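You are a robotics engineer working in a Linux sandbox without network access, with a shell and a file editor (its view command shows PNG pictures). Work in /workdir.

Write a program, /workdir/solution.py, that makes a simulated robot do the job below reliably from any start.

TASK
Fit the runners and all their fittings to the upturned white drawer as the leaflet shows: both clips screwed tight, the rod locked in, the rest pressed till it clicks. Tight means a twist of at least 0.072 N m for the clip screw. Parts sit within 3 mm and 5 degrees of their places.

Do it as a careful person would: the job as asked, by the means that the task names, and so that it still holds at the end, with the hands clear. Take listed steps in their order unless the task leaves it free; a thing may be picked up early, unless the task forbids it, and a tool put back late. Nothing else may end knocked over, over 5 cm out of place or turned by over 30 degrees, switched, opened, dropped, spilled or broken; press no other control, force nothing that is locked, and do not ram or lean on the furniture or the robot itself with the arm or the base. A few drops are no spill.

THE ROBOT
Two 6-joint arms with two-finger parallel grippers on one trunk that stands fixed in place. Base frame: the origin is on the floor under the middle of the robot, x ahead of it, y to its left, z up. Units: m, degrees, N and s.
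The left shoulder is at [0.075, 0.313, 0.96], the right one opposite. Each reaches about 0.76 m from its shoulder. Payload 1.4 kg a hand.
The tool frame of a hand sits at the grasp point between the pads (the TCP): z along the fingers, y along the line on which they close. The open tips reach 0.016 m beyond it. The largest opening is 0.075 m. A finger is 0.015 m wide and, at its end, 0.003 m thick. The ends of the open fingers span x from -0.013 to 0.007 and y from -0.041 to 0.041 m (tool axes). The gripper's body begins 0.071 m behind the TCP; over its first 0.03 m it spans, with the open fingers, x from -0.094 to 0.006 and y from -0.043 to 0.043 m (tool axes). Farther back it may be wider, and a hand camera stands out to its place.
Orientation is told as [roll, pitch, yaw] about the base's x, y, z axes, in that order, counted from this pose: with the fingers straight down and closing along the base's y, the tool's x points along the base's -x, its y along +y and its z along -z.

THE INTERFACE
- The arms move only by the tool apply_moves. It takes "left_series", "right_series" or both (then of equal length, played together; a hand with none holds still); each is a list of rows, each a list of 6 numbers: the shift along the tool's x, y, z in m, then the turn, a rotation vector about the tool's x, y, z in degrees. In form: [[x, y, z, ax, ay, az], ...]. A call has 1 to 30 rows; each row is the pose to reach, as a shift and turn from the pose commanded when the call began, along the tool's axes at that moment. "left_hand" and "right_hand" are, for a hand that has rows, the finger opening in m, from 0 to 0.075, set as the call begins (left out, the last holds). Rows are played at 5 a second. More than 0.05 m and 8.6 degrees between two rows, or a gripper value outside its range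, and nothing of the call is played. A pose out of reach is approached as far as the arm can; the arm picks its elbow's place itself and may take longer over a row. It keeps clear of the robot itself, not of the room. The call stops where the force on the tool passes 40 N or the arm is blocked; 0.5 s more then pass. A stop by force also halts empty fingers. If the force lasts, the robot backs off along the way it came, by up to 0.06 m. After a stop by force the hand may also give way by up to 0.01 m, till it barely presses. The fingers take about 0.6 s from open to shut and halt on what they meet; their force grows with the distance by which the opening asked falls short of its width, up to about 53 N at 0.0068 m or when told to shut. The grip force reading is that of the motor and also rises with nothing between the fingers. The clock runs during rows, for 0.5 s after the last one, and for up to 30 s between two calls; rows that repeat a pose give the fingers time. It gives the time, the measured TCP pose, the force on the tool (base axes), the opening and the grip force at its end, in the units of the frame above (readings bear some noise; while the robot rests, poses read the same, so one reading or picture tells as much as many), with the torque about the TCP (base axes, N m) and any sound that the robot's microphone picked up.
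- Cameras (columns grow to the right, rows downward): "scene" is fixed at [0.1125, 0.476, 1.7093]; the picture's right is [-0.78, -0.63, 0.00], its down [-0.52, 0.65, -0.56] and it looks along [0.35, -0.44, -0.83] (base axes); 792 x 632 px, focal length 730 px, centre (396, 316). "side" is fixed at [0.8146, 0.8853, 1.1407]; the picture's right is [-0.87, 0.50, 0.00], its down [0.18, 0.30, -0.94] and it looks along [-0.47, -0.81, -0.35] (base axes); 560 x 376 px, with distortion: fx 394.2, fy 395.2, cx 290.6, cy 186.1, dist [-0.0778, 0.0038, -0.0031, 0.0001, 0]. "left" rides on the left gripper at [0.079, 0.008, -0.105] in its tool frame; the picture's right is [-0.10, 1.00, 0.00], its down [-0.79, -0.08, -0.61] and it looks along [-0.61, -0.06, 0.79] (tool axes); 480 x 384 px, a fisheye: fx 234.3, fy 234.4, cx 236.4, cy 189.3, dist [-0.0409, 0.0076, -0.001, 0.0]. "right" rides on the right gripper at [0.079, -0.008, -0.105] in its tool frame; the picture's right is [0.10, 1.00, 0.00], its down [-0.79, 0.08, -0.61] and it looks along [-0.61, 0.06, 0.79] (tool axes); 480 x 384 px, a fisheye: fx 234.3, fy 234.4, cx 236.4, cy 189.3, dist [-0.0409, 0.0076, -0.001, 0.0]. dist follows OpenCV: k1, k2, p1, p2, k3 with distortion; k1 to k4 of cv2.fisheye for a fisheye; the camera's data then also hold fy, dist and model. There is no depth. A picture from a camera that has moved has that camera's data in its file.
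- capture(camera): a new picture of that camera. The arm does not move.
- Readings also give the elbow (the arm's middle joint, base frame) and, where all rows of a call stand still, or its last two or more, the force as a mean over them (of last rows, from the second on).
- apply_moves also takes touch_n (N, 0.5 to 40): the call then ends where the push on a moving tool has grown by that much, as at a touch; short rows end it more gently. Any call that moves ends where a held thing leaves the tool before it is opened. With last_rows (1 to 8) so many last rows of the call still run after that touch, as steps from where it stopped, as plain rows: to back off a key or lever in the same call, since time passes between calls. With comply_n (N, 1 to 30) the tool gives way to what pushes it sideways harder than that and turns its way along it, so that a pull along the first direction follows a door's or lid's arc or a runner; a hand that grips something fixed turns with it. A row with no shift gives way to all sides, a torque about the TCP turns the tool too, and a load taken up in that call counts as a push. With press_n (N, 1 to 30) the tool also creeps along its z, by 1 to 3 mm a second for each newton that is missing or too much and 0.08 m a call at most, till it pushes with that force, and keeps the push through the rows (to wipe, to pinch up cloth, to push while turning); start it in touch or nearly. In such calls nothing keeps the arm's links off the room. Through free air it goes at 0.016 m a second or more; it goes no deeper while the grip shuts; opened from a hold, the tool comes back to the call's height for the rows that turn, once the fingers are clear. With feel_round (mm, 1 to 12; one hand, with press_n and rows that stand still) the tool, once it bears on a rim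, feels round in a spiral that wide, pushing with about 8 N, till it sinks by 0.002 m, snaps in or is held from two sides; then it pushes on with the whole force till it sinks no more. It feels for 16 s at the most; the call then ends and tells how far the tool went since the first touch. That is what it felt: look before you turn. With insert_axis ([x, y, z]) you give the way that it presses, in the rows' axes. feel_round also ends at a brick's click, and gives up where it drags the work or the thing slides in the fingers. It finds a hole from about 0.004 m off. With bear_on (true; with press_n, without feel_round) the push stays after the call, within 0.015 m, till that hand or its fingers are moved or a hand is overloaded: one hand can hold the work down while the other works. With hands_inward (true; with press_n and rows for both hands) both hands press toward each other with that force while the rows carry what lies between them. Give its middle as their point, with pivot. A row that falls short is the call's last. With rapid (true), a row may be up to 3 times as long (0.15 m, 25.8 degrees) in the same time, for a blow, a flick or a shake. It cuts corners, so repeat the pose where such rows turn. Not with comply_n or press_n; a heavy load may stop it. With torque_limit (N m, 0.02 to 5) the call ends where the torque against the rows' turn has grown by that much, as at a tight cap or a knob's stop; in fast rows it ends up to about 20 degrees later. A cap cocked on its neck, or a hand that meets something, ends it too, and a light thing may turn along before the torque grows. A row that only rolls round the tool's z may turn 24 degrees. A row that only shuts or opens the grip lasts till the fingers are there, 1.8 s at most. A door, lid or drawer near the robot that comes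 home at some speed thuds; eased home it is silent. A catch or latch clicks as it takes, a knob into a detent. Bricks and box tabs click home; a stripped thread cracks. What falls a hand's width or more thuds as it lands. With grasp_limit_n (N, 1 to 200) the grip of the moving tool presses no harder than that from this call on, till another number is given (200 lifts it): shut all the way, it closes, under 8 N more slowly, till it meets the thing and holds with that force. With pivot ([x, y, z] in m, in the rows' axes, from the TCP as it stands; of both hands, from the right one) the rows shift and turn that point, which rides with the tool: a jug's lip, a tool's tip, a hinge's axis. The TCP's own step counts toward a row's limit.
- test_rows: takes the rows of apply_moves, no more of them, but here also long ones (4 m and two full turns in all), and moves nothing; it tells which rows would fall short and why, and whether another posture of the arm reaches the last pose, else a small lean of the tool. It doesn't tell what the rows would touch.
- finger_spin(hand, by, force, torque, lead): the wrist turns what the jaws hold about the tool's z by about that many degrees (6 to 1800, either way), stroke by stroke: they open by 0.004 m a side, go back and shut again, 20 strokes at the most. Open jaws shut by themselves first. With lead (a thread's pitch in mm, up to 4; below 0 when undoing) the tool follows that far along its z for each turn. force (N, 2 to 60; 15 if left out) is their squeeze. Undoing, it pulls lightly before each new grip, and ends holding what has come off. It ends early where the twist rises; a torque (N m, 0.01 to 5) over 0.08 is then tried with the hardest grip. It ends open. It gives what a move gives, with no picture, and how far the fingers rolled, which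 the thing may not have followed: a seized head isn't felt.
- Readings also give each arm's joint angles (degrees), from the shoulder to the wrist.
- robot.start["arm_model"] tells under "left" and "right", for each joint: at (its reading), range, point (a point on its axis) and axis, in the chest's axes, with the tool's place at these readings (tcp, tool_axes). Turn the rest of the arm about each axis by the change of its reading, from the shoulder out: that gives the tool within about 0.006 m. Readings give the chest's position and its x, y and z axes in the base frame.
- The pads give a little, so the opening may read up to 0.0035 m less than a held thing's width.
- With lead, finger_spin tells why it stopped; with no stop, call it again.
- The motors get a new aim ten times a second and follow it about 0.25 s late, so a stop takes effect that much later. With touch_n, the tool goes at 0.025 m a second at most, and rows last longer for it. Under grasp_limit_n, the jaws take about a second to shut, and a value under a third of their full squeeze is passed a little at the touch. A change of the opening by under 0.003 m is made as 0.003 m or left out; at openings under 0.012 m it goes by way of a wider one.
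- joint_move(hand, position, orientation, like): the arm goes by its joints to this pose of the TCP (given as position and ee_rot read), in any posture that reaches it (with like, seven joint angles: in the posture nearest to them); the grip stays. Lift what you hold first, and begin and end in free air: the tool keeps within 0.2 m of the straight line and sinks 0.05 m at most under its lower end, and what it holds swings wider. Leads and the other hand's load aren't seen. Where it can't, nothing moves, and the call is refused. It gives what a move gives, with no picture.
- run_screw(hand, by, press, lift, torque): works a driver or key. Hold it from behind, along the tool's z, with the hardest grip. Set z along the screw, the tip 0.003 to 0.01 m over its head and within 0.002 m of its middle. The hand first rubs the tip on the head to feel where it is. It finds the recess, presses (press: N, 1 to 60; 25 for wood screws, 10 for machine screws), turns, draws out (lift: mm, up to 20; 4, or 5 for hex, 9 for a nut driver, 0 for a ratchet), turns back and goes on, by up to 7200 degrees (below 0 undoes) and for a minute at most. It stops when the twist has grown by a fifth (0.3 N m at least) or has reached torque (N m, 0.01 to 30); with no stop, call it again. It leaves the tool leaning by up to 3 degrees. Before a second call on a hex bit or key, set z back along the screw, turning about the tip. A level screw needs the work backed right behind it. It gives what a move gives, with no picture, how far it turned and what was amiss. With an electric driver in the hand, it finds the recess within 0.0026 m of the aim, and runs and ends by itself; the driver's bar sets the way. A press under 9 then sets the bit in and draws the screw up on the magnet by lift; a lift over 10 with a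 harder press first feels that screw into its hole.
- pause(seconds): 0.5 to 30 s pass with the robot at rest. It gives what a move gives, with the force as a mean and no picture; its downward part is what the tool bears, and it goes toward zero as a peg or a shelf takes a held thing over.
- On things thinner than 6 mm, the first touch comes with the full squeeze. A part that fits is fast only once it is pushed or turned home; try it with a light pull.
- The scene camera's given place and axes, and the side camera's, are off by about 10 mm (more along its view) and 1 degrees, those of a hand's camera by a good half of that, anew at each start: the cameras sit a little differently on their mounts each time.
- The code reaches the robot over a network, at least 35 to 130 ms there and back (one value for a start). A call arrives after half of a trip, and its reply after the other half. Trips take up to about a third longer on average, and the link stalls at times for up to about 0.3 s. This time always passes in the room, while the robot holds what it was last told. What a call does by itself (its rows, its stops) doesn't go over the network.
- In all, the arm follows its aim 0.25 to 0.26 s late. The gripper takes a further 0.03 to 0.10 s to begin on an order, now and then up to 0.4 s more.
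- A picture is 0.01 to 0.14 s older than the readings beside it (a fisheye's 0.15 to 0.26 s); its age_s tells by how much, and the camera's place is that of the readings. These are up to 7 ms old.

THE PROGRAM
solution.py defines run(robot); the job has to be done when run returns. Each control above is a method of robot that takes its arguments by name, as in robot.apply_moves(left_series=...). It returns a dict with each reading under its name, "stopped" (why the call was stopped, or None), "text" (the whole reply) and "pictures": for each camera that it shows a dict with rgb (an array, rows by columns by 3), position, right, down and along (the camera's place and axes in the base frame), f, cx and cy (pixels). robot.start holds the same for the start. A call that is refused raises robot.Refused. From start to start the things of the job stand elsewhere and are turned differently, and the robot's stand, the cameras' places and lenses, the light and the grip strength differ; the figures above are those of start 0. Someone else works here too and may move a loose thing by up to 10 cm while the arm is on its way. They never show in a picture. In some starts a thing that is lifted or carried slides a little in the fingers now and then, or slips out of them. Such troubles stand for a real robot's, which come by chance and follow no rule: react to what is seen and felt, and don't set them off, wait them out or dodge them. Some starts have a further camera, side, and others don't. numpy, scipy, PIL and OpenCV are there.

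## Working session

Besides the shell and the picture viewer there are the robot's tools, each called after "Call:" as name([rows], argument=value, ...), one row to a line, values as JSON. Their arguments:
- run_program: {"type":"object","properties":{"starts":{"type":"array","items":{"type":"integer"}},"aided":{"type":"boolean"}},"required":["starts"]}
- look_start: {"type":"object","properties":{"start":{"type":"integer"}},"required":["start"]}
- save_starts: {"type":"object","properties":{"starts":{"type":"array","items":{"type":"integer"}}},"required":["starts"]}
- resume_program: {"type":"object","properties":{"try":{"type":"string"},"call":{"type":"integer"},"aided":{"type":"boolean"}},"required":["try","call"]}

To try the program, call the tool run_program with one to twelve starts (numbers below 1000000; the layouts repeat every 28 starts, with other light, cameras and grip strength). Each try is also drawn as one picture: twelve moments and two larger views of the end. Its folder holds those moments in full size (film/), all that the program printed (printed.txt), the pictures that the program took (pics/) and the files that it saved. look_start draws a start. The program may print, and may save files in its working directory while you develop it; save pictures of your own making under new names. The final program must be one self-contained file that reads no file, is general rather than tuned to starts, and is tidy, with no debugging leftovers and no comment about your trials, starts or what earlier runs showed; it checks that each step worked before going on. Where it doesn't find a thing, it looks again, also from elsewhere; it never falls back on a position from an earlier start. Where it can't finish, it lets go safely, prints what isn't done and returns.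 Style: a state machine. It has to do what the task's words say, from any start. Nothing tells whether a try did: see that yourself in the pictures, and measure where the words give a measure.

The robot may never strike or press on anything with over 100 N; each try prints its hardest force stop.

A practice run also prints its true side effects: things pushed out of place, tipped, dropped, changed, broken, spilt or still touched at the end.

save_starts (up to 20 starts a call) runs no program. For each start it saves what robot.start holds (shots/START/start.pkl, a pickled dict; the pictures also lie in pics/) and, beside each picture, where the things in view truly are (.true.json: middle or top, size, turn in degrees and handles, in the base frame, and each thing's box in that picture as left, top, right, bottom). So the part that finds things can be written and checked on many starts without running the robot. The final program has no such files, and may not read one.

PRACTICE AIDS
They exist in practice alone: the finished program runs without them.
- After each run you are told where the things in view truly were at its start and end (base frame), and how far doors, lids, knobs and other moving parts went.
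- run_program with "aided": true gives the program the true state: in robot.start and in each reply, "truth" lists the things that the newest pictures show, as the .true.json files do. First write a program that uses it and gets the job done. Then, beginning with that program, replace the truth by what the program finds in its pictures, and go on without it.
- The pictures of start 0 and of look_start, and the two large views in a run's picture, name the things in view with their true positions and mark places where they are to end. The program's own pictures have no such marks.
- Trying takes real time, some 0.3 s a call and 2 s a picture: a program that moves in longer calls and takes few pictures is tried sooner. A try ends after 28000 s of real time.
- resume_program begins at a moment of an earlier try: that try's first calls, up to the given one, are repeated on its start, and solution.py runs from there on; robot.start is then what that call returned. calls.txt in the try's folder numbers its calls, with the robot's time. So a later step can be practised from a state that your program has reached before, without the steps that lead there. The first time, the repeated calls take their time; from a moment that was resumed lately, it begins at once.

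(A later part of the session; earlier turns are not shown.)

```bash
cd /workdir && cat src/h_grasp.py
```

```text
# ---------------------------------------------------------------- ways to hold a part

GRIP_POINT = vec(1, 0, 7) * MM
TAKING_GAPS = ((7, 7, 0.0), (4.5, 4.5, 0.4), (2.7, 2.7, 1.3), (1.2, 6, 2.2), (6, 1.2, 2.2))
LEAVING_GAPS = ((3.5, 3.5, 0.0), (1.7, 1.7, 0.8))
TIGHTNESS = vec(np.inf, 4.0, 1.8, 0.7, 0.0)
REGRASP = 5.0
SLANTS = attitudes(range(0, 66, 5), 10)
STAGES = [(-0.09, 0.3), (-0.11, 0.23), (-0.03, 0.23), (0.0, 0.31), (-0.03, 0.02), (0.07, 0.25), (-0.1, 0.34), (0.04, 0.03), (-0.04, 0.495)]


def pad_lines():
    """Places on and round a pad in mm: x, z, how far the pad recedes there, and 1 on its rim, 2 inside, 0 beside it."""
    profile, rows = np.array(FINGER)[::-1], []
    for z in (12.7, 10.6, 8.6, 6.6, 4.5, 2, -1, -5, -11, -19, -30, -44, -60):
        near, far, recess = (np.interp(z, profile[:, 0], profile[:, k]) for k in (1, 2, 3))
        for x in np.linspace(far + 0.3, near - 0.3, 2 + int((near - far) / (2.6 if z > -3 else 9))):
            rows.append([x, z, recess, 0 if z > 11 else 1 + (-3 < z < 9 and far + 1.5 < x < near - 1.5)])
        rows += [[x, z, recess, 0] for x in (far - 2, near + 2)]
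    return np.array(rows, np.float32)


PAD = pad_lines()


def extents(solids, points, axis):
    """Where lines through the points, along an axis of the solids' frame, first enter and last leave them."""
    low, high = np.full(len(points), np.inf), np.full(len(points), -np.inf)
    for s in solids:
        across = np.delete(np.arange(3), axis)
        at = np.flatnonzero(((points >= s.V.min(0)) & (points <= s.V.max(0)))[:, across].all(1))
        slope = np.where(np.abs(s.N[:, axis]) < 1e-6, 1e-6, s.N[:, axis])
        t = -(points[at][:, across] @ s.N[:, across].T + s.D) / slope
        enter, leave = t[:, slope < 0].max(1), t[:, slope > 0].min(1)
        at, enter, leave = at[enter < leave], enter[enter < leave], leave[enter < leave]
        low[at], high[at] = np.minimum(low[at], enter), np.maximum(high[at], leave)
    return low, high


class Grips:
    """Tool poses in a part's frame that hold it, with the width held, the width to pass over and a cost."""

    def __init__(self, R, p, width, span, cost, attitude):
        self.R, self.p, self.width, self.span, self.cost, self.attitude = R, p, width, span, cost, attitude

    def __len__(self):
        return len(self.p)

    @staticmethod
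    def single(held, width):
        G = inv(held)
        return Grips(G[None, :3, :3], G[None, :3, 3], vec(width), vec(width), vec(0), np.zeros(1, int))

    @staticmethod
    def of(part):
        solids = [s for s in part.shape.solids if not s.flat]
        main = np.vstack([s.V for s in solids[:3 if part.kind.name == 'bearing' else 1]])
        low, high = np.maximum(main.min(0), -0.078), np.minimum(main.max(0), 0.078)
        if part.kind.name == 'damper':
            solids = solids[:-1]
        elif part.kind.name == 'screw':
            low[2] = -0.006
        steps = [np.linspace(a + MM, b - MM, 7 if b - a > 0.012 else 5) for a, b in zip(low, high)]
        along = None if part.axis is None else int(part.axis.argmax())
        found = []
        for axis in range(3) if along is None else (1, along):
            u, v = np.delete(np.arange(3), axis)
            spots = np.array([a * np.eye(3)[u] + b * np.eye(3)[v] for a in steps[u] for b in steps[v]])
            for sign in (1, -1)[:1 if axis == 1 and len(part.twins) > 1 else 2]:
                for swing in range(0, 1 if axis == along else 360, 10):
                    y = sign * np.eye(3)[axis]
                    z = turn(y, swing) @ np.eye(3)[u]
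                    found.append(Grips._tried(part, solids, np.c_[np.cross(y, z), y, z], spots, axis, len(found)))
        return Grips(*map(np.concatenate, zip(*found)))

    @staticmethod
    def _tried(part, solids, R, spots, axis, attitude):
        p = spots - R @ GRIP_POINT
        lines = p[:, None] + (PAD[:, :2] * MM) @ R[:, ::2].T
        low, high = (e.reshape(len(p), -1) for e in extents(solids, lines.reshape(-1, 3), axis))
        low, high, on, inner = low + PAD[:, 2] * MM, high - PAD[:, 2] * MM, PAD[:, 3] > 0, PAD[:, 3] > 1
        bottom, top = np.minimum(low[:, on].min(1), 1), np.maximum(high[:, on].max(1), -1)
        both = (low < bottom[:, None] + 0.4 * MM) & (high > top[:, None] - 0.4 * MM)
        middle, count = (top + bottom) / 2, (both & inner).sum(1)
        span = 2 * np.maximum(high.max(1) - middle, middle - low.min(1))
        p[:, axis] += middle
        palm = (part.shape.points[::4] - p[:, None]) @ R
        clear = ~((palm[..., 2] < -0.06) & (palm[..., 0] > -0.1) & (palm[..., 0] < 0.11)).any(1)
        keep = np.flatnonzero((count > 1) & (span < WIDEST - 0.004) & (top - bottom > 0.003) & clear)
        touch = both[keep] & on
        centre = touch @ PAD[:, :2] / touch.sum(1, keepdims=True)
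        spread = np.sqrt((touch * ((PAD[:, :2] - centre[:, None]) ** 2).sum(2)).sum(1) / touch.sum(1))
        depth = TIP / MM - np.where(touch, PAD[:, 1], 99).min(1)
        lever = np.linalg.norm(np.delete(spots[keep] - part.balance, axis, 1), axis=1) / (0.6 * part.shape.radius + 0.004)
        cost = 2.5 / spread + 8 / depth ** 2 + 1.5 * (np.abs(centre[:, 0] - 1) / 6) ** 3 + 0.6 * lever ** 2 - 0.7
        return np.repeat(R[None], len(keep), 0), p[keep], (top - bottom)[keep], span[keep], cost, np.full(len(keep), attitude)


def rate(arm, space, R, p, width, span, gaps, rise=0.0):
    """The cost of standing at each tool pose with the fingers round a part, and the number of the best gaps."""
    cost, choice = np.full(len(p), np.inf), np.zeros(len(p), int)
    at = np.flatnonzero(R[:, 2, 2] < -0.3)
    if len(at):
        q, room = arm.calibration.joints_many(R[at], p[at])
        at, q, room = at[room > 2], q[room > 2], room[room > 2]
    if len(at) and rise:
        room = np.minimum(room, arm.calibration.joints_many(R[at], p[at] + rise * EZ)[1])
        at, q, room = at[room > 2], q[room > 2], room[room > 2]
    if not len(at):
        return cost, choice
    shut = space.clearance(arm.hand, R[at], p[at], q, width[at])
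    for k, (a, b, price) in enumerate(gaps):
        i = np.flatnonzero((cost[at] > price + TIGHTNESS[shut]) & (span[at] + (a + b) * MM < WIDEST))
        if len(i):
            j = at[i]
            level = space.clearance(arm.hand, R[j], p[j] + R[j, :, 1] * (a - b) * MM / 2, q[i], span[j] + (a + b) * MM)
            total = price + TIGHTNESS[np.minimum(level, shut[i])]
            choice[j[total < cost[j]]] = k
            cost[j] = np.minimum(cost[j], total)
    cost[at] += np.maximum(6 / room - 0.4, 0) + 1.5 * R[at, 2, 1] ** 2
    return cost, choice


def pinches(points, middle, radius, R):
    """Places at which the tool, turned by R, pinches a body of these points: turns, places, widths, spans and costs."""
    up = approach(pose(R))
    across = np.cross(R[:, 1], up)
    sides = np.linspace(*np.clip(np.percentile((points - middle) @ across, (15, 85)), -0.06, 0.06), 5)
    p = np.array([middle + s * across + h * up for s in sides for h in (-0.007, -0.0045, -0.002, 0, 0.002)]) - R @ GRIP_POINT
    x, y, z = ((points @ R)[None] - (p @ R)[:, None]).astype(np.float32).transpose(2, 0, 1)
    depth = TIP - z
    inside = np.minimum(np.minimum(depth, 0.0068 - x), 0.75 * (x + 0.003 + 0.9 * depth))
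    (low, high), (first, last), (inner, outer) = ((np.where(m, y, 1).min(1), np.where(m, y, -1).max(1))
                                                  for m in (inside > 0, inside > -0.002, (inside > 0) & (depth > 0.003)))
    keep = (outer - inner > 0.004) & (high - low < 0.06)
    ends = [(inside > 0) & (np.abs(y - end[:, None]) < 0.0008) for end in (low, high)]
    a, b = (np.c_[(x * m).sum(1), (z * m).sum(1)] / np.maximum(m.sum(1), 1)[:, None] for m in ends)
    width, centre = np.maximum(high - low, MM), (high + low) / 2
    lever = np.linalg.norm(((middle - p) @ R)[:, ::2] - (a + b) / 2, axis=1) / (0.6 * radius + 0.004)
    slant = np.linalg.norm(a - b, axis=1) / width
    cost = 3 * slant ** 2 + ((width - outer + inner) / 0.002) ** 2 + 1.5 * lever ** 2
    keep &= cost < 6
    span = 2 * np.maximum(last - centre, centre - first)
    return np.repeat(R[None], keep.sum(), 0), (p + np.outer(centre, R[:, 1]))[keep], width[keep], span[keep], cost[keep]


def placed(grips, R, p):
    """The grips' tool poses for a part at each of these poses, and the number of the grip in each."""
    return (R[:, None] @ grips.R).reshape(-1, 3, 3), (grips.p @ R.transpose(0, 2, 1) + p[:, None]).reshape(-1, 3), \
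        np.tile(np.arange(len(grips)), len(R))


def turned(R, p, turns, pivots):
    return turns @ R, pivots + (turns @ (p - pivots)[..., None])[..., 0]


def approach(T):
    """The way up from a grip that keeps the pads sliding along the part."""
    return unit(EZ - T[2, 1] * T[:3, 1])


class Plan:
    """Chooses grips that bring a part home, by way of laying it down and taking it anew where one grip won't do."""

    def __init__(self, arm, part, space, owner=None):
        """With owner, the plan of the hand on the part's side, that hand goes on from where this one lays the part down."""
        if part.grips is None:
            part.grips = Grips.of(part)
        self.arm, self.part, self.space, self.grips, self.owner = arm, part, space, part.grips, owner
        self.onward = np.mean([self.at_seat(self.grips, lift).min(0) for lift in (0, -0.0006)], 0)
        self.stages = self.values = None

    def at_seat(self, grips, lift):
        """The cost of bringing the part home with each grip, for each of its turns that look the same."""
        part = self.part
        at = part.seat[:3, 3] + (part.kind.stands + lift) * EZ
        R, p, g = placed(grips, part.seat[:3, :3] @ part.twins, np.tile(at, (len(part.twins), 1)))
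        cost = rate(self.arm, self.space, R, p, grips.width[g], grips.span[g], LEAVING_GAPS, part.kind.depth + 0.006)[0]
        overhang = np.linalg.norm((R @ (WRIST - GRIP_POINT))[:, :2], axis=1)
        aside = np.linalg.norm((grips.p + grips.R @ GRIP_POINT - part.pegs)[g, :2], axis=1) / (0.012 + 0.1 * part.shape.radius)
        return (cost + 3 * (1 + R[:, 2, 2]) + 5 * overhang + 0.6 * np.minimum(aside, 1.5) ** 2).reshape(len(part.twins), -1)

    def _stances(self, grips, down, tilted):
        """Tool poses for the part lying on the plane z = 0, or held a little short of that; their costs, grips and turns."""
        part = self.part
        turns = facing(down) @ part.twins
        R, p, g = placed(grips, turns, -turns @ part.balance)
        twin = np.repeat(np.arange(len(turns)), len(grips))
        keep = (R[:, 2, 2] < -0.15) & (np.abs(R[:, 2, 1]) < (0.96 if part.axis is None or len(grips) == 1 else 0.3))
        R, p, g, twin = R[keep], p[keep], g[keep], twin[keep]
        lean = np.cross(R[:, :, 2], -EZ) + 1e-9
        axes, tilts = lean / np.linalg.norm(lean, axis=1, keepdims=True), np.radians(np.arange(0, 36, 3))
        up = (np.cos(tilts)[:, None, None] * EZ + np.sin(tilts)[:, None, None] * np.cross(EZ, axes))[:, :, None] @ turns[twin]
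        rising = np.diff(-(up[:, :, 0].astype(np.float32) @ (part.hull - part.balance).T.astype(np.float32)).min(2), axis=0) > 0
        safe = np.maximum(3 * rising.cumprod(0).sum(0) - 9, 0) if tilted else 0 * g
        lean = Rotation.from_rotvec(axes * np.radians(tilted * safe)[:, None]).as_matrix() if len(R) else R
        R, p = turned(R, p, lean, 0 * p)
        p[:, 2] += 0.0015 * tilted - ((lean @ turns[twin])[:, 2] @ (part.hull - part.balance).T).min(1)
        sides = SKIN[:, 3] * R[:, 2, 1:2] * (grips.span[g, None] / 2 + 0.003)
        heights = (R[:, 2] @ SKIN[:, :3].T * MM + p[:, 2:] + sides) / MM
        level = sum((heights > np.take(HEADROOM, k + SKIN[:, 4].astype(int))).all(1) for k in range(4))
        keep = level > 0
        return R[keep], p[keep], TIGHTNESS[level[keep]] + tilted * (0.5 + safe[keep] / 20), g[keep], twin[keep]

    def _on_stages(self, grips, rest, gaps, tilted):
        """For each stage of this rest and each grip: the cost of standing there, and the tool poses that were judged."""
        stages = [s for s in self.stages if s[0] == rest]
        R, p, flat, g, twin = self._stances(grips, self.part.rests[rest][0], tilted)
        costs = np.full((len(stages), len(grips)), np.inf)
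        if not len(p) or not stages:
            return costs, []
        order = np.argsort(flat + 0.3 * grips.cost[g])
        _, first, member = np.unique((twin * 1000 + grips.attitude[g])[order], return_index=True, return_inverse=True)
        first, member = order[first], member[np.argsort(order)]
        frames = np.array([s[1] for s in stages])
        Rs, ps, _ = placed(Grips(R[first], p[first], *[None] * 4), frames[:, :3, :3], frames[:, :3, 3])
        each = np.tile(g[first], len(stages))
        cost = rate(self.arm, self.space, Rs, ps, grips.width[each], grips.span[each], gaps, 0.02)[0].reshape(len(stages), -1)
        cost = cost[:, member] + flat - np.minimum(flat[first][member], cost[:, member])
        np.minimum.at(costs, (np.arange(len(stages))[:, None], g), cost)
        return costs, [frame @ pose(R[i], p[i]) for frame, i in zip(frames, cost.argmin(1))]

    def _find_stages(self):
        """Flat free places where the part can lie: the rest, a frame on the ground and the part's pose."""
        part, space, self.stages, places = self.part, self.space, [], 0
        for x, y in STAGES:
            at, before = vec(x, y * part.side, np.interp(y, (0.1, 0.15, 0.43, 0.44), (FLOOR_TOP, BOARD_TOP, BOARD_TOP, 0)) * MM), len(self.stages)
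            if places == 4 or y < 0.15 and list(PAINTS)[main_paint(part)] in ('ivory', 'steel', 'grey'):
                continue
            for rest, (down, margin) in enumerate(part.rests):
                for yaw in range(0, 360 * (margin > 9), 30):
                    frame, R = pose(turn(EZ, yaw), at), facing(down)
                    T = frame @ pose(R, -R @ part.balance - EZ * (R[2] @ (part.hull - part.balance).T).min())
                    points = apply(T, part.shape.points[::5])
                    if np.abs(space.height(points, 5) - HEADROOM[5] * MM - at[2]).max() < 0.002:
                        self.stages.append((rest, frame, T))
            places += len(self.stages) > before
        self.stages.sort(key=lambda s: s[0])

    def widen(self):
        """Works out what it costs to get home from each stage, and with each grip by way of a stage."""
        if self.stages is not None:
            return
        if self.owner:
            self.owner.widen()
            self.stages, self.values = self.owner.stages, self.owner.values
        else:
            self._find_stages()
            self.values = np.zeros(0)
        if not self.stages:
            return
        rests = range(len(self.part.rests))
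        lay = np.min([np.vstack([self._on_stages(self.grips, rest, LEAVING_GAPS[:1], tilted)[0] for rest in rests])
                      for tilted in (0, 1)], 0)
        if self.owner:
            self.onward = np.minimum(self.onward, (lay + self.values[:, None]).min(0))
            return
        take = np.vstack([self._on_stages(self.grips, rest, TAKING_GAPS[1:2], 0)[0] for rest in rests]) + self.grips.cost
        risk = np.array([REGRASP + 25 / self.part.rests[s[0]][1] for s in self.stages])
        for _ in range(4):
            self.values = (take + self.onward).min(1) + risk
            self.onward = np.minimum(self.onward, (lay + self.values[:, None]).min(0))

    def _as_it_lies(self):
        """What it costs to get home from a stage on which the part lies as it does now."""
        part = self.part
        rest = np.argmax([(part.twins @ down @ part.T[2, :3] * -1).max() + (margin > 9) for down, margin in part.rests])
        return min([value for value, stage in zip(self.values, self.stages) if stage[0] == rest] + [30])

    def _best(self, R, p, width, span, cost, failed):
        """Of these tool poses round the part: the number, the open hand's pose, the opening and the cost of the best, or None."""
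        if not len(p):
            return None
        more, choice = rate(self.arm, self.space, R, p, width, span, TAKING_GAPS, 0.02)
        cost = cost + more + 1.0 * (1 + R[:, 2, 2])
        for T in failed:
            cost += 4 * np.exp((np.sum(R * T[:3, :3], (1, 2)) - 3) / 0.15)
        for i in np.argsort(cost)[:min(np.isfinite(cost).sum(), 60)]:
            a, b, _ = TAKING_GAPS[choice[i]]
            tool, opening = pose(R[i], p[i] + R[i, :, 1] * (a - b) * MM / 2), span[i] + (a + b) * MM
            if self.open_above(tool, opening):
                return i, tool, opening, cost[i]
        return None

    def _gripping(self, failed):
        """The best of the grips that hold the part squarely."""
        part, grips, twins = self.part, self.grips, self.part.twins
        R, p, g = placed(grips, part.T[:3, :3] @ twins, np.tile(part.T[:3, 3], (len(twins), 1)))
        at = np.flatnonzero((R[:, 2, 2] < -0.3) & np.isfinite(self.onward[g]))
        g = g[at]
        found = self._best(R[at], p[at], grips.width[g], grips.span[g], grips.cost[g] + self.onward[g], failed)
        if found is None:
            return None
        i, tool, opening, cost = found
        lying = part.T @ pose(twins[at[i] // len(grips)])
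        held = inv(pose(grips.R[g[i]], grips.p[g[i]]))
        return Take(self, tool, opening, grips.width[g[i]], held, lying, cost - self.onward[g[i]], cost, False)

    def _snatching(self, failed):
        """The best way to pinch the part anyhow, only to carry it to where it can be gripped squarely."""
        part, R = self.part, SLANTS[np.abs(SLANTS[:, 2, 1]) < 0.5]
        points = apply(part.T, part.shape.points[::1 + len(part.shape.points) // 350]).astype(np.float32)
        middle = apply(part.T, part.balance)
        nearest = points[np.linalg.norm(points - self.arm.calibration.base[:3, 3] - shoulder(self.arm.hand), axis=1).argmin()]
        R = R[self.arm.calibration.joints_many(R, (middle + nearest) / 2 - R @ GRIP_POINT)[1] > 1]
        R = R[np.argsort(2 * R[:, 2, 1] ** 2 + R[:, 2, 2] + np.random.default_rng(len(failed)).uniform(0, 1.5, len(R)))[:900]]
        found = [pinches(points, middle, part.shape.radius, attitude) for attitude in R]
        if not found:
            return None
        R, p, width, span, cost = map(np.concatenate, zip(*found))
        found = self._best(R, p, width, span, cost + 2.5, failed)
        if found is None:
            return None
        i, tool, opening, cost = found
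        return Take(self, tool, opening, width[i], inv(pose(R[i], p[i])) @ part.T, part.T, cost, cost + self._as_it_lies() + 1.5, True)

    def open_above(self, T, opening):
        p = T[:3, 3] + np.outer((0.004, 0.01, 0.018, 0.026), approach(T))
        R = np.repeat(T[None, :3, :3], len(p), 0)
        q, room = self.arm.calibration.joints_many(R, p)
        return room.min() > 0.5 and self.space.clearance(self.arm.hand, R, p, q, opening, 1).all()

    def take(self, failed=()):
        """The best way to take the part from where it lies, or None; failed lists tool poses that didn't work."""
        best = self._gripping(failed)
        if best is None or best.cost > REGRASP + 3:
            self.widen()
            best = self._gripping(failed)
        if self.part.state == 'loose' and (best is None or best.cost > REGRASP + 3 and best.strain > 2.5):
            best = cheapest([best, self._snatching(failed)])
        return best

    def take_for(self, use, failed=()):
        """The best way to take a long part for a use that tells its cost for the part's pose in the hand, or None."""
        grips = self.grips
        R, p, g = placed(grips, self.part.T[None, :3, :3], self.part.T[None, :3, 3])
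        cost = rate(self.arm, self.space, R, p, grips.width, grips.span, TAKING_GAPS, 0.02)[0] + grips.cost
        self.onward, tried = np.full(len(grips), np.inf), set()
        for i in np.argsort(cost)[:np.sum(cost < 6)]:
            family = (round(R[i, 0, 2] * 3), round(R[i, 0, 0]), round((grips.p[i] + grips.R[i] @ GRIP_POINT)[0] / 0.026))
            if family not in tried and len(tried) < 24:
                tried.add(family)
                self.onward[i] = use(inv(pose(grips.R[i], grips.p[i])))
        return self._gripping(failed)

    def leave(self, held, width, home=True):
        """Where the held part is to go: its pose, and whether that is its seat."""
        grip, part = Grips.single(held, width), self.part
        direct = np.min([self.at_seat(grip, lift)[:, 0] + lift / 0.001 for lift in (0, 0.0015)], 0) + (0 if home else np.inf)
        options = [(direct.min() - 2, part.seat @ pose(part.twins[direct.argmin()]), True)]
        if direct.min() > REGRASP + 3:
            self.widen()
            for rest in range(len(part.rests)):
                values = np.minimum(self.values[[s[0] == rest for s in self.stages]], 40)
                for tilted in (0, 0.5, 1):
                    costs, tools = self._on_stages(grip, rest, LEAVING_GAPS, tilted)
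                    options += [(cost + value, tool @ held, False) for cost, value, tool in zip(costs[:, 0], values, tools)]
        best = min(options, key=lambda option: option[0])
        return best[1:] if np.isfinite(best[0]) else (self._anyhow(held, width), False)

    def _anyhow(self, held, width):
        """The pose in which the part comes nearest to a stage, however it then falls."""
        turns, corners = SLANTS[SLANTS[:, 2, 2] < -0.7][::3], apply(held, self.part.hull)
        lowest = (turns[:, 2] @ corners.T).min(1)
        bottom = np.minimum(lowest, skin_at(turns, 0 * turns[:, 0], width + 0.007)[..., 2].min(1) - 0.0015)
        offsets = -(turns @ corners.mean(0)) * vec(1, 1, 0) - np.outer(bottom, EZ)
        places = [vec(x, y * self.arm.side, 0) for x, y in STAGES]
        p = np.vstack([offsets + place + self.space.height(place, 7) * EZ - HEADROOM[7] * MM * EZ for place in places])
        R, widths = np.tile(turns, (len(places), 1, 1)), np.full(len(p), width)
        cost = np.minimum(rate(self.arm, self.space, R, p, widths, widths, LEAVING_GAPS, 0.02)[0], 50)
        drop = p[:, 2] + np.tile(lowest, len(places)) - np.repeat([self.space.height(place) for place in places], len(turns))
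        best = np.argmin(cost + drop / 0.002 + R[:, 2, 2])
        return pose(R[best], p[best]) @ held


class Take:
    """A planned grip: the tool's pose and opening, the width held, the part's pose in the hand and where it lies,
    the cost of the grip alone (strain) and with all that follows, and whether it is a mere pinch."""

    def __init__(self, plan, tool, opening, width, held, lying, strain, cost, rough):
        self.plan, self.tool, self.opening, self.width, self.held = plan, tool, opening, width, held
        self.lying, self.strain, self.cost, self.rough = lying, strain, cost, rough


def cheapest(takes):
    return min(filter(None, takes), key=lambda take: take.cost, default=None)


# ---------------------------------------------------------------- raking a part into reach

RAKE_ATTITUDES = attitudes(range(30, 121, 10), 10)


class Stroke:
    """A push that frees a part from behind or before the board: along the board's edge, or on round its corner."""

    def __init__(self, part, loose):
        """loose lists the other loose parts; those that the part would run into are noted as hindrances."""
        self.part, self.corners, self.middle = part, apply(part.T, part.hull), apply(part.T, part.balance)
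        outward, sideways = np.sign(self.middle[0]) * EX, np.sign(self.middle[1]) * EY
        self.along_edge = (self.corners @ sideways).min() < 0.434 or self.middle @ sideways < 0.45
        self.way, self.across = (sideways, outward) if self.along_edge else (-outward, sideways)
        self.back, self.plough = (self.corners @ self.way).min(), self.along_edge * (0.15 if outward[0] > 0 else 0.35)
        self.length, self.hindrances = (0.452 if self.along_edge else -0.07) - self.back, []
        for other in loose:
            apart, both = other.body().centre() - self.middle, part.shape.radius + other.shape.radius
            if 0 < apart @ self.way < self.length + both + 0.02 and abs(apart @ self.across) < 0.7 * both + 0.012:
                self.hindrances.append(other)
                self.length = self.length if self.along_edge else max(apart @ self.way - both - 0.02, 0.045)

    def plan(self, arm, rake, held, space, crowded):
        """The cost, and the tool's poses, of pushing with the lower end of the held rake; crowded is the space with the part."""
        points, top, across = apply(held, rake.shape.points[::2]), self.corners[:, 2].max(), self.across
        R = RAKE_ATTITUDES[np.abs(RAKE_ATTITUDES[:, 2] @ held[:3, 0]) > 0.6]
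        ends = points[np.abs(rake.shape.points[::2, 0]) > 0.085].astype(np.float32)
        ahead, aside, up = ((R.transpose(0, 2, 1) @ axis).astype(np.float32) @ ends.T for axis in (self.way, across, EZ))
        bottom = up.min(1) - 0.0015
        up -= bottom[:, None]
        foot = up < np.clip(0.6 * top, 0.006, 0.011)
        a, b, front = -np.where(foot, -aside, -9).max(1), np.where(foot, aside, -9).max(1), np.where(foot, ahead, -9).max(1)
        thirds = np.clip((3 * (aside - a[:, None]) / (b - a)[:, None]).astype(int), 0, 2)
        slants = np.diff([np.where(foot & (thirds == k), ahead, -9).max(1) for k in range(3)], axis=0) / ((b - a) / 3)
        shape = (4 * (slants - self.plough) ** 2).sum(0) + (np.where(up < top, ahead, -9).max(1) - front) / 0.003
        best, steps = (np.inf, []), np.arange(0, self.length + 0.024, 0.015)
        for offset in np.arange(-0.015, 0.0151, 0.003):
            cost = shape + 3 * np.exp((abs(offset) - (b - a) / 2) / 0.005)
            p = np.outer(self.back - 0.009 - front, self.way) + np.outer(self.middle @ across + offset - (a + b) / 2, across) - np.outer(bottom, EZ)
            at, worst, done = np.flatnonzero(cost < min(best[0], 10)), np.full(len(R), 4), np.zeros(len(R), int)
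            for shift, room in [(h * EZ, crowded) for h in (0, 0.02, 0.04)] + [(s * self.way, space) for s in steps]:
                q, slack = arm.calibration.joints_many(R[at], p[at] + shift) if len(at) else (None, at)
                at, q = (at[slack > 4], q[slack > 4]) if (slack > 4).any() else (at[:0], None)
                if len(at):
                    level = np.minimum(room.clearance(arm.hand, R[at], p[at] + shift, q, 0.03, 6, 0.008) // 6 * 4,
                                       room.levels(points @ R[at].transpose(0, 2, 1) + (p[at] + shift)[:, None], 0, 4))
                    at, level = at[level > 0], level[level > 0]
                    worst[at], done[at] = np.minimum(worst[at], level), done[at] + (room is space)
            cost = np.where(done >= min(5, len(steps)), cost + 0.5 * TIGHTNESS[worst] + 6 * (1 - done / len(steps)), np.inf)
            i = cost.argmin()
            if cost[i] < best[0]:
                best = cost[i], [pose(R[i], p[i] + s * self.way) for s in np.arange(0, steps[done[i] - 1] + 0.001, 0.0075)]
        return best
```

```bash
cd /workdir && sed -n 305,447p src/j_job.py
```

```text
        score, T = self.refit(view, part.T, prior)
        shown = self.shows(view, T)
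        note('hover', round(score, 2), shown, off(T, part.T), told_off(self, part, T))
        if score > 0.25 and shown is not False and part.apart(T, part.T) < 0.006:
            return T
        if part.state != 'loose' and shown is not False or part.doubted is not None and part.apart(part.doubted, part.T) < 0.004:
            return part.T
        part.doubted = part.T
        return None

    def grasp(self):
        part, take = self.part, self.grip
        self.use(take.plan.arm.hand)
        arm, top = self.arm, apply(part.T, part.hull)[:, 2].max() - apply(take.tool, TIP * EZ)[2]
        heights = self.hover(take.tool, take.opening, min(max(top, 0.006), 0.022) + 0.007)
        T = self.confirm(self.look())
        if T is None:
            return self.lose(part.body().centre())
        M, part.T, part.doubted = T @ inv(part.T), T, None
        tool = M @ take.tool
        reached = self.reach(tool, [raised(tool, h, approach(tool)) for h in heights]) < 0.003
        if reached:
            must(arm.hold(4, 0.0, grasp_limit_n=200))
            note('shut', arm.width, take.width, arm.squeeze)
        if not reached or arm.width < 0.003:
            part.failed.append(take.tool)
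            must(arm.hold(3, take.opening))
            self.rise(heights[0])
            return self.choose if part.state == 'set' or part.state == 'slot' and not reached else self.lose(part.body().centre())
        fitting = -0.0042 < arm.width - take.width < 0.001
        fixed, self.pressed_before = part.state != 'loose' and fitting, part.state == 'set'
        part.state, part.touched, self.held, self.width = 'held', True, take.held, max(arm.width + MM, take.width * fitting)
        view = self.look()
        self.held, self.seen = self.squared(inv(view.tool) @ M @ take.lying, take.held), 0.0 if fixed else 1.0
        self.sure = (self.see_held(view, 1.0 + take.rough, True) or fixed) and not take.rough
        part.failed += [] if self.sure or take.rough else [take.tool]
        arm.burden, arm.burden_at, arm.heard, self.rounds = part.kind.weight, apply(self.held, part.balance), [], 0
        if self.pressed_before:
            self.target = part.nearest(part.seat, view.tool @ self.held)
            return self.press
        self.rise(0.024 if part.kind.name in ('screw', 'rod') else 0.016)
        return self.sweep if self.stroke else self.carry

    @staticmethod
    def squared(held, planned):
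        """The part's pose in the hand once the pads have turned and pushed it to lie flat between them."""
        axis, middle = planned[1, :3], apply(inv(planned), GRIP_POINT)
        swing = np.cross(held[:3, :3] @ axis, EY)
        held = nudge(np.r_[0, 0, 0, unit(swing) * math.asin(min(norm(swing), 1))], apply(held, middle)) @ held
        return shifted(held, -apply(held, middle)[1] * EY)

    def see_held(self, view, doubt=1.0, resting=False):
        """Corrects the part's pose in the hand from a view; tells whether the view showed it convincingly."""
        part, tool = self.part, view.tool
        fixed, R, pivot = self.scene.landmarks(part) + self.scene.surroundings(part), tool[:3, :3], apply(tool, GRIP_POINT)
        body = part.body(tool @ self.held)
        prior = stiffness(vec(0.7 * doubt, 0.25, 0.7 * doubt) * MM, (0.6, 1.5 * doubt, 0.6), R)
        ray = unit(pivot - view.T[:3, 3])
        prior[:3, :3] += np.outer(EZ, EZ) / (0.35 * doubt * MM) ** 2 if resting else np.outer(ray, ray) / (0.12 * MM) ** 2
        best = Fit([view], [body], fixed, pivot, prior, None, (4, 2.5, 1.5), 300)
        first = best.score
        if best.score < min(0.75 * self.seen, 0.5):
            prior = stiffness((0.003, 0.0003, 0.003), (0.8, 20, 0.8), R)
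            for swing in (0, -15, 15, -35, 35):
                turned_by = nudge(np.r_[0, 0, 0, R[:, 1] * math.radians(swing)], pivot)
                for start in best_swings(view, [body.moved(turned_by)], fixed, 12, keep=1 + (swing == 0)):
                    shift = (apply(start, pivot) - pivot) @ R * vec(1, 0, 1) @ R.T
                    fit = Fit([view], [body], fixed, pivot, prior, shifted(turned_by, shift), (5, 3.5, 2.5, 1.5), 300)
                    if fit.score > max(best.score, first + 0.12, 0.42) and fit.count > 15:
                        best = fit
        note('held', round(first, 2), round(best.score, 2), best.count, off(inv(tool) @ best.M @ body.T, self.held), told_off(self, part, best.M @ body.T))
        if best.score > 0.25 and best.count > 8:
            self.held = inv(tool) @ best.M @ body.T
        self.seen = max(best.score, 0.35)
        return best.score > 0.33 and best.count > 8

    def holding(self):
        must(self.arm.width > 0.003)

    def carry(self):
        self.holding()
        home = self.sure and self.stroke is None and self.part.tries <= MOST_TRIES
        self.target, home = self.grip.plan.leave(self.held, self.width, home)
        note_leave(self, (self.target, home))
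        return self.insert if home else self.lay

    def lay(self):
        """Lays the held part down, to take it anew."""
        part, arm, space = self.part, self.arm, self.space()
        tool = self.target @ inv(self.held)
        heights = self.hover(tool)
        self.holding()
        self.see_held(self.look())
        corners = apply(tool @ self.held, part.hull)
        tips = skin_at(tool[None, :3, :3], tool[None, :3, 3], self.width + 0.007)[0]
        points = np.vstack([corners, tips])
        clear = points[:, 2] - space.height(points)
        tool = raised(tool, -clear.min())
        must(arm.land(tool, points[clear.argmin()], 0.5, [raised(tool, h) for h in heights]))
        self.release()
        place = part.body().centre()
        note('laid', place * 1e3, told(self, part, place))
        return self.choose if self.inspect(place, [part]) else self.lose(place)

    def release(self):
        part, arm, T, space = self.part, self.arm, self.arm.pose(), self.space()
        gaps = np.minimum(self.width + 2 * vec(6, 3.5, 1.7) * MM, WIDEST)
        levels = space.clearance(arm.hand, *stack([raised(T, MM)] * 3), np.tile(arm.q, (3, 1)), gaps, 2)
        part.T, part.state, self.held, arm.burden = T @ self.held, 'loose', None, 0.0
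        must(arm.hold(2, gaps[np.argmax(levels + vec(0, 0.1, 0.2) * (levels == 0))]))
        self.rise(0.028)

    # ------------------------------------------------------------ raking

    def rake(self):
        """Plans to push the part nearer with a runner or the rod; a part that lies in its way is pushed first."""
        part, rake = self.part, self.rakes(self.part)[0]
        part.tries += 1
        loose = [p for p in self.scene.parts if p.state == 'loose' and p is not rake]
        stroke = Stroke(part, loose)
        while stroke.along_edge and stroke.hindrances:
            stroke = Stroke(stroke.hindrances[0], loose)
        arm, rake.state, state = self.arms[rake.hand], 'held', rake.state
        spaces, rake.state = (self.space(stroke.part), self.space()), state
        self.grip = Plan(arm, rake, spaces[1]).take_for(lambda held: stroke.plan(arm, rake, held, *spaces)[0], rake.failed)
        note('rake', stroke.part.name, stroke.middle * 1e3, stroke.way, stroke.length)
        note_take(self, self.grip)
        if self.grip is None:
            return self.take if self.is_due(part) else self.lose(part.body().centre())
        self.part, self.stroke, self.target = rake, stroke, rake.slot if state == 'slot' and rake.kind.name == 'runner' else None
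        return self.grasp

    def is_due(self, part):
        return part is next(p for p in self.order if p.state != 'home')

    def sweep(self):
        """Pushes the part along with the held rake's lower end, and goes on to put the rake back."""
        arm, stroke, part = self.arm, self.stroke, self.stroke.part
        self.holding()
        self.see_held(self.look())
        cost, poses = stroke.plan(arm, self.part, self.held, self.space(part), self.space())
        note('sweep', round(cost, 1), len(poses), poses and att(poses[0]))
        if poses:
```

```bash
cd /workdir && cat src/e_arm.py src/x_dev.py src/x_run.py src/x_mode.py src/x_all.py
```

```text
# ---------------------------------------------------------------- one arm

PLAY = np.radians([0.35, 1.2, 0.9, 0.7, 0.55, 0.6])
SPRING = vec(80, 80, 80, 10, 10, 10)
SHAKE = vec(1, -1, 1, -1, 1, 1)
SHOULDER, WRIST_JOINTS = np.eye(6)[1], vec(0, 0, 0, 1, 1, 1)
SWINGS = (1.9, -1.45, 0.9)
USUAL_BIAS = np.radians([0.03, 0.1, 0.2, 0, 0, 0.08])
FLOOR = LOW + vec(0.02, 0.02, 0.33, 0.02, 0.02, 0.02)


def play_at(q):
    """How far each joint's command leads it before friction lets it move; the shoulder's play grows with its load."""
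    return PLAY * (1 + SHOULDER * max(2.4 * levers(q[None])[0, 1] - 0.75, -0.1))


class Calibration:
    """Learns the true tool pose, in the board frame, for the joint angles that are read.

    The state holds the base's pose, joint offsets, the tool's offset, backlash, sag and a local remainder.
    """

    SPREAD = np.r_[[0.025, 0.025, 0.012], np.radians([1, 1, 2]), np.radians([0.6, 1.0, 1.0, 3.5, 2.0, 1.5]), [0.003, 0.003, 0.005],
                   np.radians([1.0] * 3), np.radians([0.08] * 6), np.radians([0, 1.5, 1.5, 4.0, 2.0, 0])]
    USUAL = np.r_[np.zeros(14), 0.005, np.zeros(3), np.radians([0.22, 0.08, 0.03, 0.08, 0.13, 0.08, 0, 2.0, -1.0, 5.0, 2.5, 0])]
    LOCAL = np.r_[[0.0006] * 3, np.radians([0.12] * 3)]

    def __init__(self, hand, board):
        self.hand, self.start, self.pivot = hand, inv(board), vec(0, 0.2 * SIGN[hand], 0.1)
        self.x = np.r_[self.USUAL, np.zeros(6)]
        self.P = np.diag(np.r_[self.SPREAD, self.LOCAL] ** 2)
        self.last, self.base = None, self.start

    def _kept(self, q):
        return 0.0 if self.last is None else math.exp(-norm(q - self.last) / 0.5)

    def _bent(self, q, lag=0.0):
        return q + self.x[6:12] + self.x[18:24] * np.tanh(lag / PLAY) + self.x[24:30] * levers(q)

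    def _features(self, q, lag):
        T, none = self.true(q, lag), np.zeros((3, 3))
        J, R = np.kron(np.eye(2), self.base[:3, :3]) @ jacobian(self.hand, self._bent(q[None], lag)[0]), T[:3, :3]
        lever = np.cross(np.eye(3), T[:3, 3] - self.pivot).T
        return np.hstack([np.r_[np.eye(3), none], np.r_[lever, np.eye(3)], J, np.r_[R, none], np.r_[none, R],
                          J * np.tanh(lag / PLAY), J * levers(q[None])])

    def excess(self, q, lag, goal):
        """How far the joints truly stand from where they would at the readings goal."""
        return (self._bent(q[None], lag) - self._bent(goal[None]))[0]

    def doubt(self, q):
        F = self._features(q, 0.0)
        return F @ self.P[:-6, :-6] @ F.T + np.diag(self.LOCAL ** 2)

    def true_many(self, q, lag=0.0):
        R, p = forward_many(self.hand, self._bent(q, lag))
        return self.base[:3, :3] @ R @ exp3(self.x[15:18]), apply(self.base, p + R @ self.x[12:15])

    def true(self, q, lag=0.0):
        (R,), (p,) = self.true_many(q[None], lag)
        return nudge(self._kept(q) * self.x[-6:], p) @ pose(R, p)

    def joints_many(self, R, p):
        """Joint angles, and their room, at which the tool truly has these many poses."""
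        back = inv(self.base)
        R = back[:3, :3] @ R @ exp3(-self.x[15:18])
        q = bent = solve_many(self.hand, R, apply(back, p) - R @ self.x[12:15])
        for _ in range(3):
            q = q + bent - self._bent(q)
        return q, np.where(bent[:, 2] > FORE_BEND + 0.05, room_of(self.hand, q), -10)

    def joints(self, T):
        q = self.joints_many(T[None, :3, :3], T[None, :3, 3])[0][0]
        T = nudge(-self._kept(q) * self.x[-6:], T[:3, 3]) @ T
        return self.joints_many(T[None, :3, :3], T[None, :3, 3])[0][0]

    def learn(self, q, lag, T, before, after):
        """Takes in a tool pose T that was fitted under the covariance before and came out with the covariance after."""
        kept, expected = self._kept(q), self.true(q, lag)
        fade = np.r_[np.ones(len(self.x) - 6), [kept] * 6]
        self.x, self.P, self.last = self.x * fade, self.P * np.outer(fade, fade), q
        self.P[-6:, -6:] += np.diag(self.LOCAL ** 2 * (1.03 - kept ** 2))
        H, miss = np.c_[self._features(q, lag), np.eye(6)], offset_of(T @ inv(expected), expected[:3, 3])
        if miss @ np.linalg.solve(before, miss) > 20:
            self.P[:2, :2] += 0.5 * np.outer(miss[:2], miss[:2])
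            self.P[-6:, -6:] += 0.25 * np.outer(miss, miss)
        news = np.linalg.inv(after) - np.linalg.inv(before)
        gain = self.P @ H.T @ np.linalg.inv(np.eye(6) + news @ H @ self.P @ H.T)
        self.x, self.P = self.x + gain @ np.linalg.solve(after, miss), self.P - gain @ news @ H @ self.P
        self.base = nudge(self.x[:6], self.pivot) @ self.start


class Arm:
    """Moves one hand. Its joints are soft springs with friction, so fine moves shake them loose."""

    def __init__(self, robot, hand, board):
        self.robot, self.hand, self.side = robot, hand, SIGN[hand]
        self.gripper, self.calibration = Gripper(hand), Calibration(hand, board)
        self.mount = self.gripper.camera
        self.opening, self.heard, self.bias, self.adrift = WIDEST, [], USUAL_BIAS, False
        self.burden, self.burden_at = 0.0, np.zeros(3)
        self.rest, self.shunned = solve(hand, pose(DOWN, (0.28, 0.41 * self.side, 1.06))), []
        self.take(robot.start)
        self.command = self.read

    def take(self, reply):
        self.reply, self.read = reply, read_pose(self.hand, reply)
        self.q = solve(self.hand, self.read)
        self.listen(reply)
        self.width, self.squeeze = reply[self.hand + '_grip_width'], reply[self.hand + '_grasp_force']
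        self.force = np.array(reply.get(self.hand + '_mean force', reply[self.hand + '_ft_force']))

    def listen(self, reply):
        self.heard += re.findall('snap|click|pop|crack|thud', str(reply.get('heard', '')))

    def lag(self):
        return np.clip(self.q - solve(self.hand, self.command), -2 * PLAY, 2 * PLAY)

    def pose(self):
        return self.calibration.true(self.q, self.lag())

    def joints_for(self, T):
        return self.calibration.joints(T)

    def play(self, path, opening=None, **options):
        """Commands these joint angles in turn, one a row; tells whether all were played."""
        poses = []
        for q in path:
            T, before = forward(self.hand, np.clip(q, FLOOR, HIGH - 0.02)), poses[-1] if poses else self.command
            shift, swing = gap(before, T)
            n = int(max(shift / 0.048, swing / 8.3) / (3 if options.get('rapid') else 1)) + 1
            poses += [blend(before, T, (i + 1) / n) for i in range(n)]
        if opening is not None:
            self.opening = options[self.hand + '_hand'] = float(np.clip(opening, 0, WIDEST))
        for first in range(0, len(poses), 30):
            rows = poses[first:first + 30]
            self.take(self.robot.apply_moves(**{self.hand + '_series': rows_of(self.command, rows)}, **options))
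            self.command = rows[-1]
            if self.reply['stopped'] or any('out of reach' in key for key in self.reply):
                self.command, self.adrift = self.read, True
                return False
        return True

    def hold(self, rows=1, opening=None, **options):
        return self.play([solve(self.hand, self.command)] * rows, opening, **options)

    def flex(self, q, force, point):
        """How far the joints give under a force at a point of the tool."""
        lever = forward(self.hand, q)[:3, :3] @ point
        return jacobian(self.hand, q).T @ np.r_[force, np.cross(lever, force)] / SPRING

    def aim(self, q):
        """The command under which the arm, with what it carries, rests at these joint angles."""
        return q - self.bias - self.flex(q, -self.burden * EZ, self.burden_at)

    def led(self, path):
        """Rows along these joint angles in which each joint's command leads it by its friction's play."""
        return [self.aim(q) + play_at(q) * np.clip((q - before) / 0.003, -1, 1) for before, q in zip([self.q] + path, path)]

    def glide(self, goals, opening=None):
        """Goes through these joint angles, straight in joint space."""
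        path, q = [], self.q
        for goal in goals:
            middle = [forward(self.hand, q + (goal - q) * s) for s in (0, 0.5, 1)]
            shift, swing = np.add(gap(*middle[:2]), gap(*middle[1:]))
            n = int(max(shift / 0.04, swing / 7.5, np.abs(goal - q).max() / 0.2)) + 1
            path += [q + (goal - q) * (i + 1) / n for i in range(n)]
            q = goal
        path = self.led(path)
        done = self.play(path + path[-1:] * 2, opening)
        self.adrift |= np.abs((self.q - q) / play_at(q)).max() > 3
        return done

    @staticmethod
    def shaken(centres, sizes, joints=1):
        """Rows that swing the joints about these centres, by so many times their friction's play."""
        return [q + joints * SHAKE * np.sign(size) * (play + (abs(size) - 1) * PLAY ** 2 / play)
                for q, size, play in zip(centres, sizes, map(play_at, centres)) for _ in (0, 1)]

    def through(self, poses, size=1.25):
        """Rows that lead through these true poses, swinging so that friction doesn't bend the way."""
        return self.shaken([self.aim(self.joints_for(T)) for T in poses], size * (-1.0) ** np.arange(len(poses), 0, -1))

    def settle(self, T, by=(), opening=None, first=(), **options):
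        """Comes to rest at the true pose T in free air, by way of some poses; learns what its command is off by."""
        goal = self.joints_for(T)
        q = self.aim(goal)
        done = self.play(list(first) + self.through(by) + self.shaken([q] * 3, SWINGS) + [q], opening, **options)
        if done and self.adrift:
            self.command, self.adrift = forward(self.hand, self.aim(self.q)), False
        elif done:
            self.bias = self.bias + 0.2 * np.clip(self.q - goal, -0.7 * PLAY, 0.7 * PLAY)
        return done

    def trimming(self, goal, point, free):
        """What the free joints must add to the goal to bring the tool's point there while the others stay where they stuck,
        and by how much the point misses if the shoulder alone moves."""
        J, excess = jacobian(self.hand, goal), self.calibration.excess(self.q, self.lag(), goal)
        J[:3] += np.cross(J[3:].T, forward(self.hand, goal)[:3, :3] @ point).T
        J *= vec(1, 1, 0.3 + 0.7 * free[1], 0.02, 0.02, 0.05)[:, None]
        miss = J @ excess
        return np.linalg.lstsq(J * free, -J @ (excess * (1 - free)), rcond=1e-6)[0], norm(miss - J[:, 1] * miss[2] / J[2, 1])

    def trim(self, T):
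        """Brings the fingertips to where they are at the pose T by the wrist alone."""
        goal = self.joints_for(T)
        q = np.where(WRIST_JOINTS, self.aim(goal) + self.trimming(goal, TIP * EZ, WRIST_JOINTS)[0], solve(self.hand, self.command))
        return self.play(self.shaken([q] * 3, SWINGS, WRIST_JOINTS) + [q])

    def land(self, T, point, force, by=()):
        """Shakes the hand to rest just over the pose T, lowers it by the shoulder alone and bears on lightly at the point."""
        goal, point = self.joints_for(T), apply(inv(T), point)
        lower = SHOULDER / -jacobian(self.hand, goal)[2, 1]
        over, down = self.aim(goal) - 0.0035 * lower, 0.0045 * lower + SHOULDER * play_at(goal)
        if not self.play(self.through(by) + self.shaken([over] * 3, SWINGS) + [over]):
            return False
        change, miss = self.trimming(goal, point, WRIST_JOINTS + SHOULDER)
        rows, down = [], down + change * SHOULDER
        if miss > 0.0006:
            over = over + change * WRIST_JOINTS
            rows = self.shaken([over] * 3, SWINGS, WRIST_JOINTS)
        load, wrist = self.flex(goal, -force * EZ, point), WRIST_JOINTS * SHAKE * PLAY
        bearing = [over + down + share * load + swing * wrist for share, swing in ((0.6, 1), (1, 1), (1, -1), (1, -1), (1, 0))]
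        return self.play(rows + [over + 0.6 * down, over + down] + bearing)

    def miss(self, T):
        return apply(self.pose(), TIP * EZ) - apply(T, TIP * EZ)

    def pushing(self, T, force, point):
        """The command that makes the tool, held at T, push with this force through this point."""
        q = self.joints_for(T)
        return self.aim(q) + self.flex(q, force, apply(inv(T), point))

    def view(self):
        reply = self.robot.capture(camera=self.hand)
        self.listen(reply)
        view = View(reply['pictures'][self.hand])
        view.T = self.pose() @ self.mount
        view.own = self.gripper.bodies(self.width, inv(self.mount))
        return view

    def find_mount(self, picture):
        """Takes the camera's true place on the gripper from the outlines of the fingers; tells how well they fit."""
        view, bodies = View(picture), self.gripper.bodies(self.width)
        view.T = self.gripper.camera
        eye, prior = view.T[:3, 3], stiffness((0.004, 0.004, 0.009), 0.45, view.T[:3, :3])
        fit = max((Fit([view], bodies, [], eye, prior, start, (6, 4, 2.5, 1.5, 1.5)) for start in best_moves(view, bodies, eye, prior)),
                  key=lambda fit: fit.score)
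        self.mount = inv(fit.M) @ view.T
        return fit.score

import pickle,os,time,traceback
np.set_printoptions(precision=2,suppress=True,linewidth=200)
LOG=open('log.txt','w',buffering=1)
def log(*a): print(*a,file=LOG)
NAMES={'clip':'locking clip','screw':'clip screw','wheel':'height wheel','lever':'release lever','runner':'runner','damper':'soft close damper','buffer':'end buffer','bearing':'rod bearing','rod':'pinion rod','lock':'rod lock'}
def true_board(robot):
    t=[t for t in robot.start['truth'] if t['name']=='right runner'][0]['centre']
    return pose(None,(t[0],t[1]+0.212,0.72))
class Spy:
    def __init__(s,robot): s.r=robot;s.start=robot.start;s.Refused=robot.Refused;s.n=0;s.pics=0;s.real={};s.t0=time.time();s.truth=robot.start.get('truth');s.t=0
    def __getattr__(s,name):
        def call(**k):
            t0=time.time();r=getattr(s.r,name)(**k);s.real[name]=s.real.get(name,0)+time.time()-t0;s.n+=1;s.t=r.get('t',s.t)
            if r.get('truth'): s.truth=r['truth']
            extra={a:b for a,b in r.items() if a not in('text','pictures','truth','t','taken','stops so far','head pan, tilt') and not a.startswith(('left_','right_','chest')) and 'joints allow' not in a and b}
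            if extra: log(f'   #{s.n} t={s.t:.0f}',name,extra)
            return r
        return call
def told(robot,board,part,near):
    L=[t for t in robot.truth if NAMES[part.kind.name] in t['name']]
    if not L: return None
    t=min(L,key=lambda t:norm(t['centre']-board[:3,3]-near))
    return ((t['centre']-board[:3,3])*1e3).round(0),t['yaw'],t['tilt'],((np.array(t['foot_top_z'])-.72)*1e3).round(0)
def off(A,B): return np.r_[(A-B)[:3,3]*1e3,np.degrees(log3(A[:3,:3]@B[:3,:3].T))]
def stamp(robot): return f"sim {robot.t:.0f} calls {robot.n} real {time.time()-robot.t0:.0f} cpu {time.process_time():.0f} "+' '.join(f'{k} {v:.0f}' for k,v in robot.real.items())
def keep(view,**more):
    return dict(rgb=view.rgb.astype(np.uint8),T=view.T.copy(),focal=view.focal,middle=view.middle,dist=view.dist,model=view.model,own=[b.T for b in view.own],score=getattr(view,'score',0),**more)
START=int(os.getcwd().split('start')[1]) if 'start' in os.getcwd() else 0

def fmt(a):
    if isinstance(a,(float,np.floating)): return f'{a:.4g}'
    if isinstance(a,np.ndarray): return '['+' '.join(f'{x:.1f}' for x in a.ravel())+']'
    if isinstance(a,(tuple,list)): return '('+' '.join(map(fmt,a))+')'
    return str(a)
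SPY=None
def note(*a): log(f'{SPY.t:5.0f} '+' '.join(map(fmt,a)))
def truth_of(job,part,near):
    if not SPY.truth or BOARD is None: return None
    L=[t for t in SPY.truth if NAMES[part.kind.name] in t['name']]
    if not L: return None
    t=min(L,key=lambda t:norm(t['centre']-BOARD-near))
    return t if norm(t['centre']-BOARD-near)<0.12 else None
def told(job,part,near):
    t=truth_of(job,part,near)
    return '' if t is None else 'TRUE'+fmt(((t['centre']-BOARD)*1e3,t['yaw'],t['tilt']))
def told_off(job,part,T):
    c=part.body(T).centre();t=truth_of(job,part,c)
    return f'tilt {between(T[:3,2],EZ):.0f}'+('' if t is None else f"/{t['tilt']} ERR"+fmt((c+BOARD-t['centre'])*1e3))
VIEWS=open('views.pk','wb')
def note_view(job,view,expected):
    SPY.pics+=1
    d=keep(view,hand=job.arm.hand,n=SPY.pics,call=SPY.n,tool=view.tool,held=job.held,part=job.part and job.part.name,parts=[(p.state,p.T) for p in job.scene.parts],q=job.arm.q,mount=job.arm.mount);del d['rgb']
    pickle.dump(d,VIEWS);VIEWS.flush();note(f'  view {SPY.pics} #{SPY.n}',round(view.score,2),off(view.tool,expected))
def att(T): return f"lean{between(T[:3,2],-EZ):.0f}{'c' if T[2,0]<-0.05 else 'f'} cz{T[2,1]:.1f}"
def note_part(job): note('==',job.part.name,job.part.state,job.part.tries,f'#{SPY.n}',job.part.body().centre()*1e3,f'tilt {between(job.part.T[:3,2],EZ):.0f}')
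def note_take(job,t):
    if t is None: return note('take NONE')
    G=inv(t.held);note(f'take {t.plan.arm.hand[0].upper()} {t.strain:.1f}/{t.cost:.1f} w{t.width*1e3:.0f} o{t.opening*1e3:.0f}',att(t.tool),'tip',apply(G,(0,0,TIP))*1e3,'c',G[:3,1],'ROUGH'*t.rough)
def note_leave(job,L): note('leave',L and (L[1],att(L[0]@inv(job.held)),L[0][:3,3]*1e3,f'tilt {between(L[0][:3,2],EZ):.0f}'))
def run(robot):
    global SPY,BOARD
    SPY=robot=Spy(robot);BOARD=true_board(robot)[:3,3] if robot.start.get('truth') else None
    scene=Scene();board=find_board(robot.start['pictures'],scene);note('board',board[:3,3]*1e3)
    job=Job(robot,scene,board);DEV(job);state,troubles=job.choose,0;skipped=[]
    while troubles<25:
        if state is None:
            job.part=next((p for p in job.order if p.state!='home'),None)
            if job.part is None or job.held is not None: break
            skipped.append(job.part);note('GIVE UP',job.part.name)
            job.order=[p for p in job.order if p is not job.part and not(p.kind.host==job.part.kind.name and job.part.hand in(p.hand,'left' if p.kind.name=='rod' else ''))];state=job.choose
        if robot.t>LIMIT and job.held is None: note('TIME');break
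        try: state=state()
        except Exception as e:
            note('TROUBLE',state.__name__,repr(e)[:100],traceback.format_exc()[-700:] if not isinstance(e,Trouble) else [f.name for f in traceback.extract_tb(e.__traceback__)][1:-1]);state=job.recover;troubles+=1+4*(not isinstance(e,Trouble))
    job.finish();note('END',stamp(robot))
    print('left:',[p.name for p in skipped+job.order if p.state!='home'],'troubles',troubles,stamp(robot)[:40])
LIMIT=800
def DEV(job):
    hand='left' if START//28%2==0 else 'right'
    job.order=[p for p in job.order if p.hand==hand and p.kind.name not in('rod',)]
LIMIT=9000
def DEV(job): pass
```

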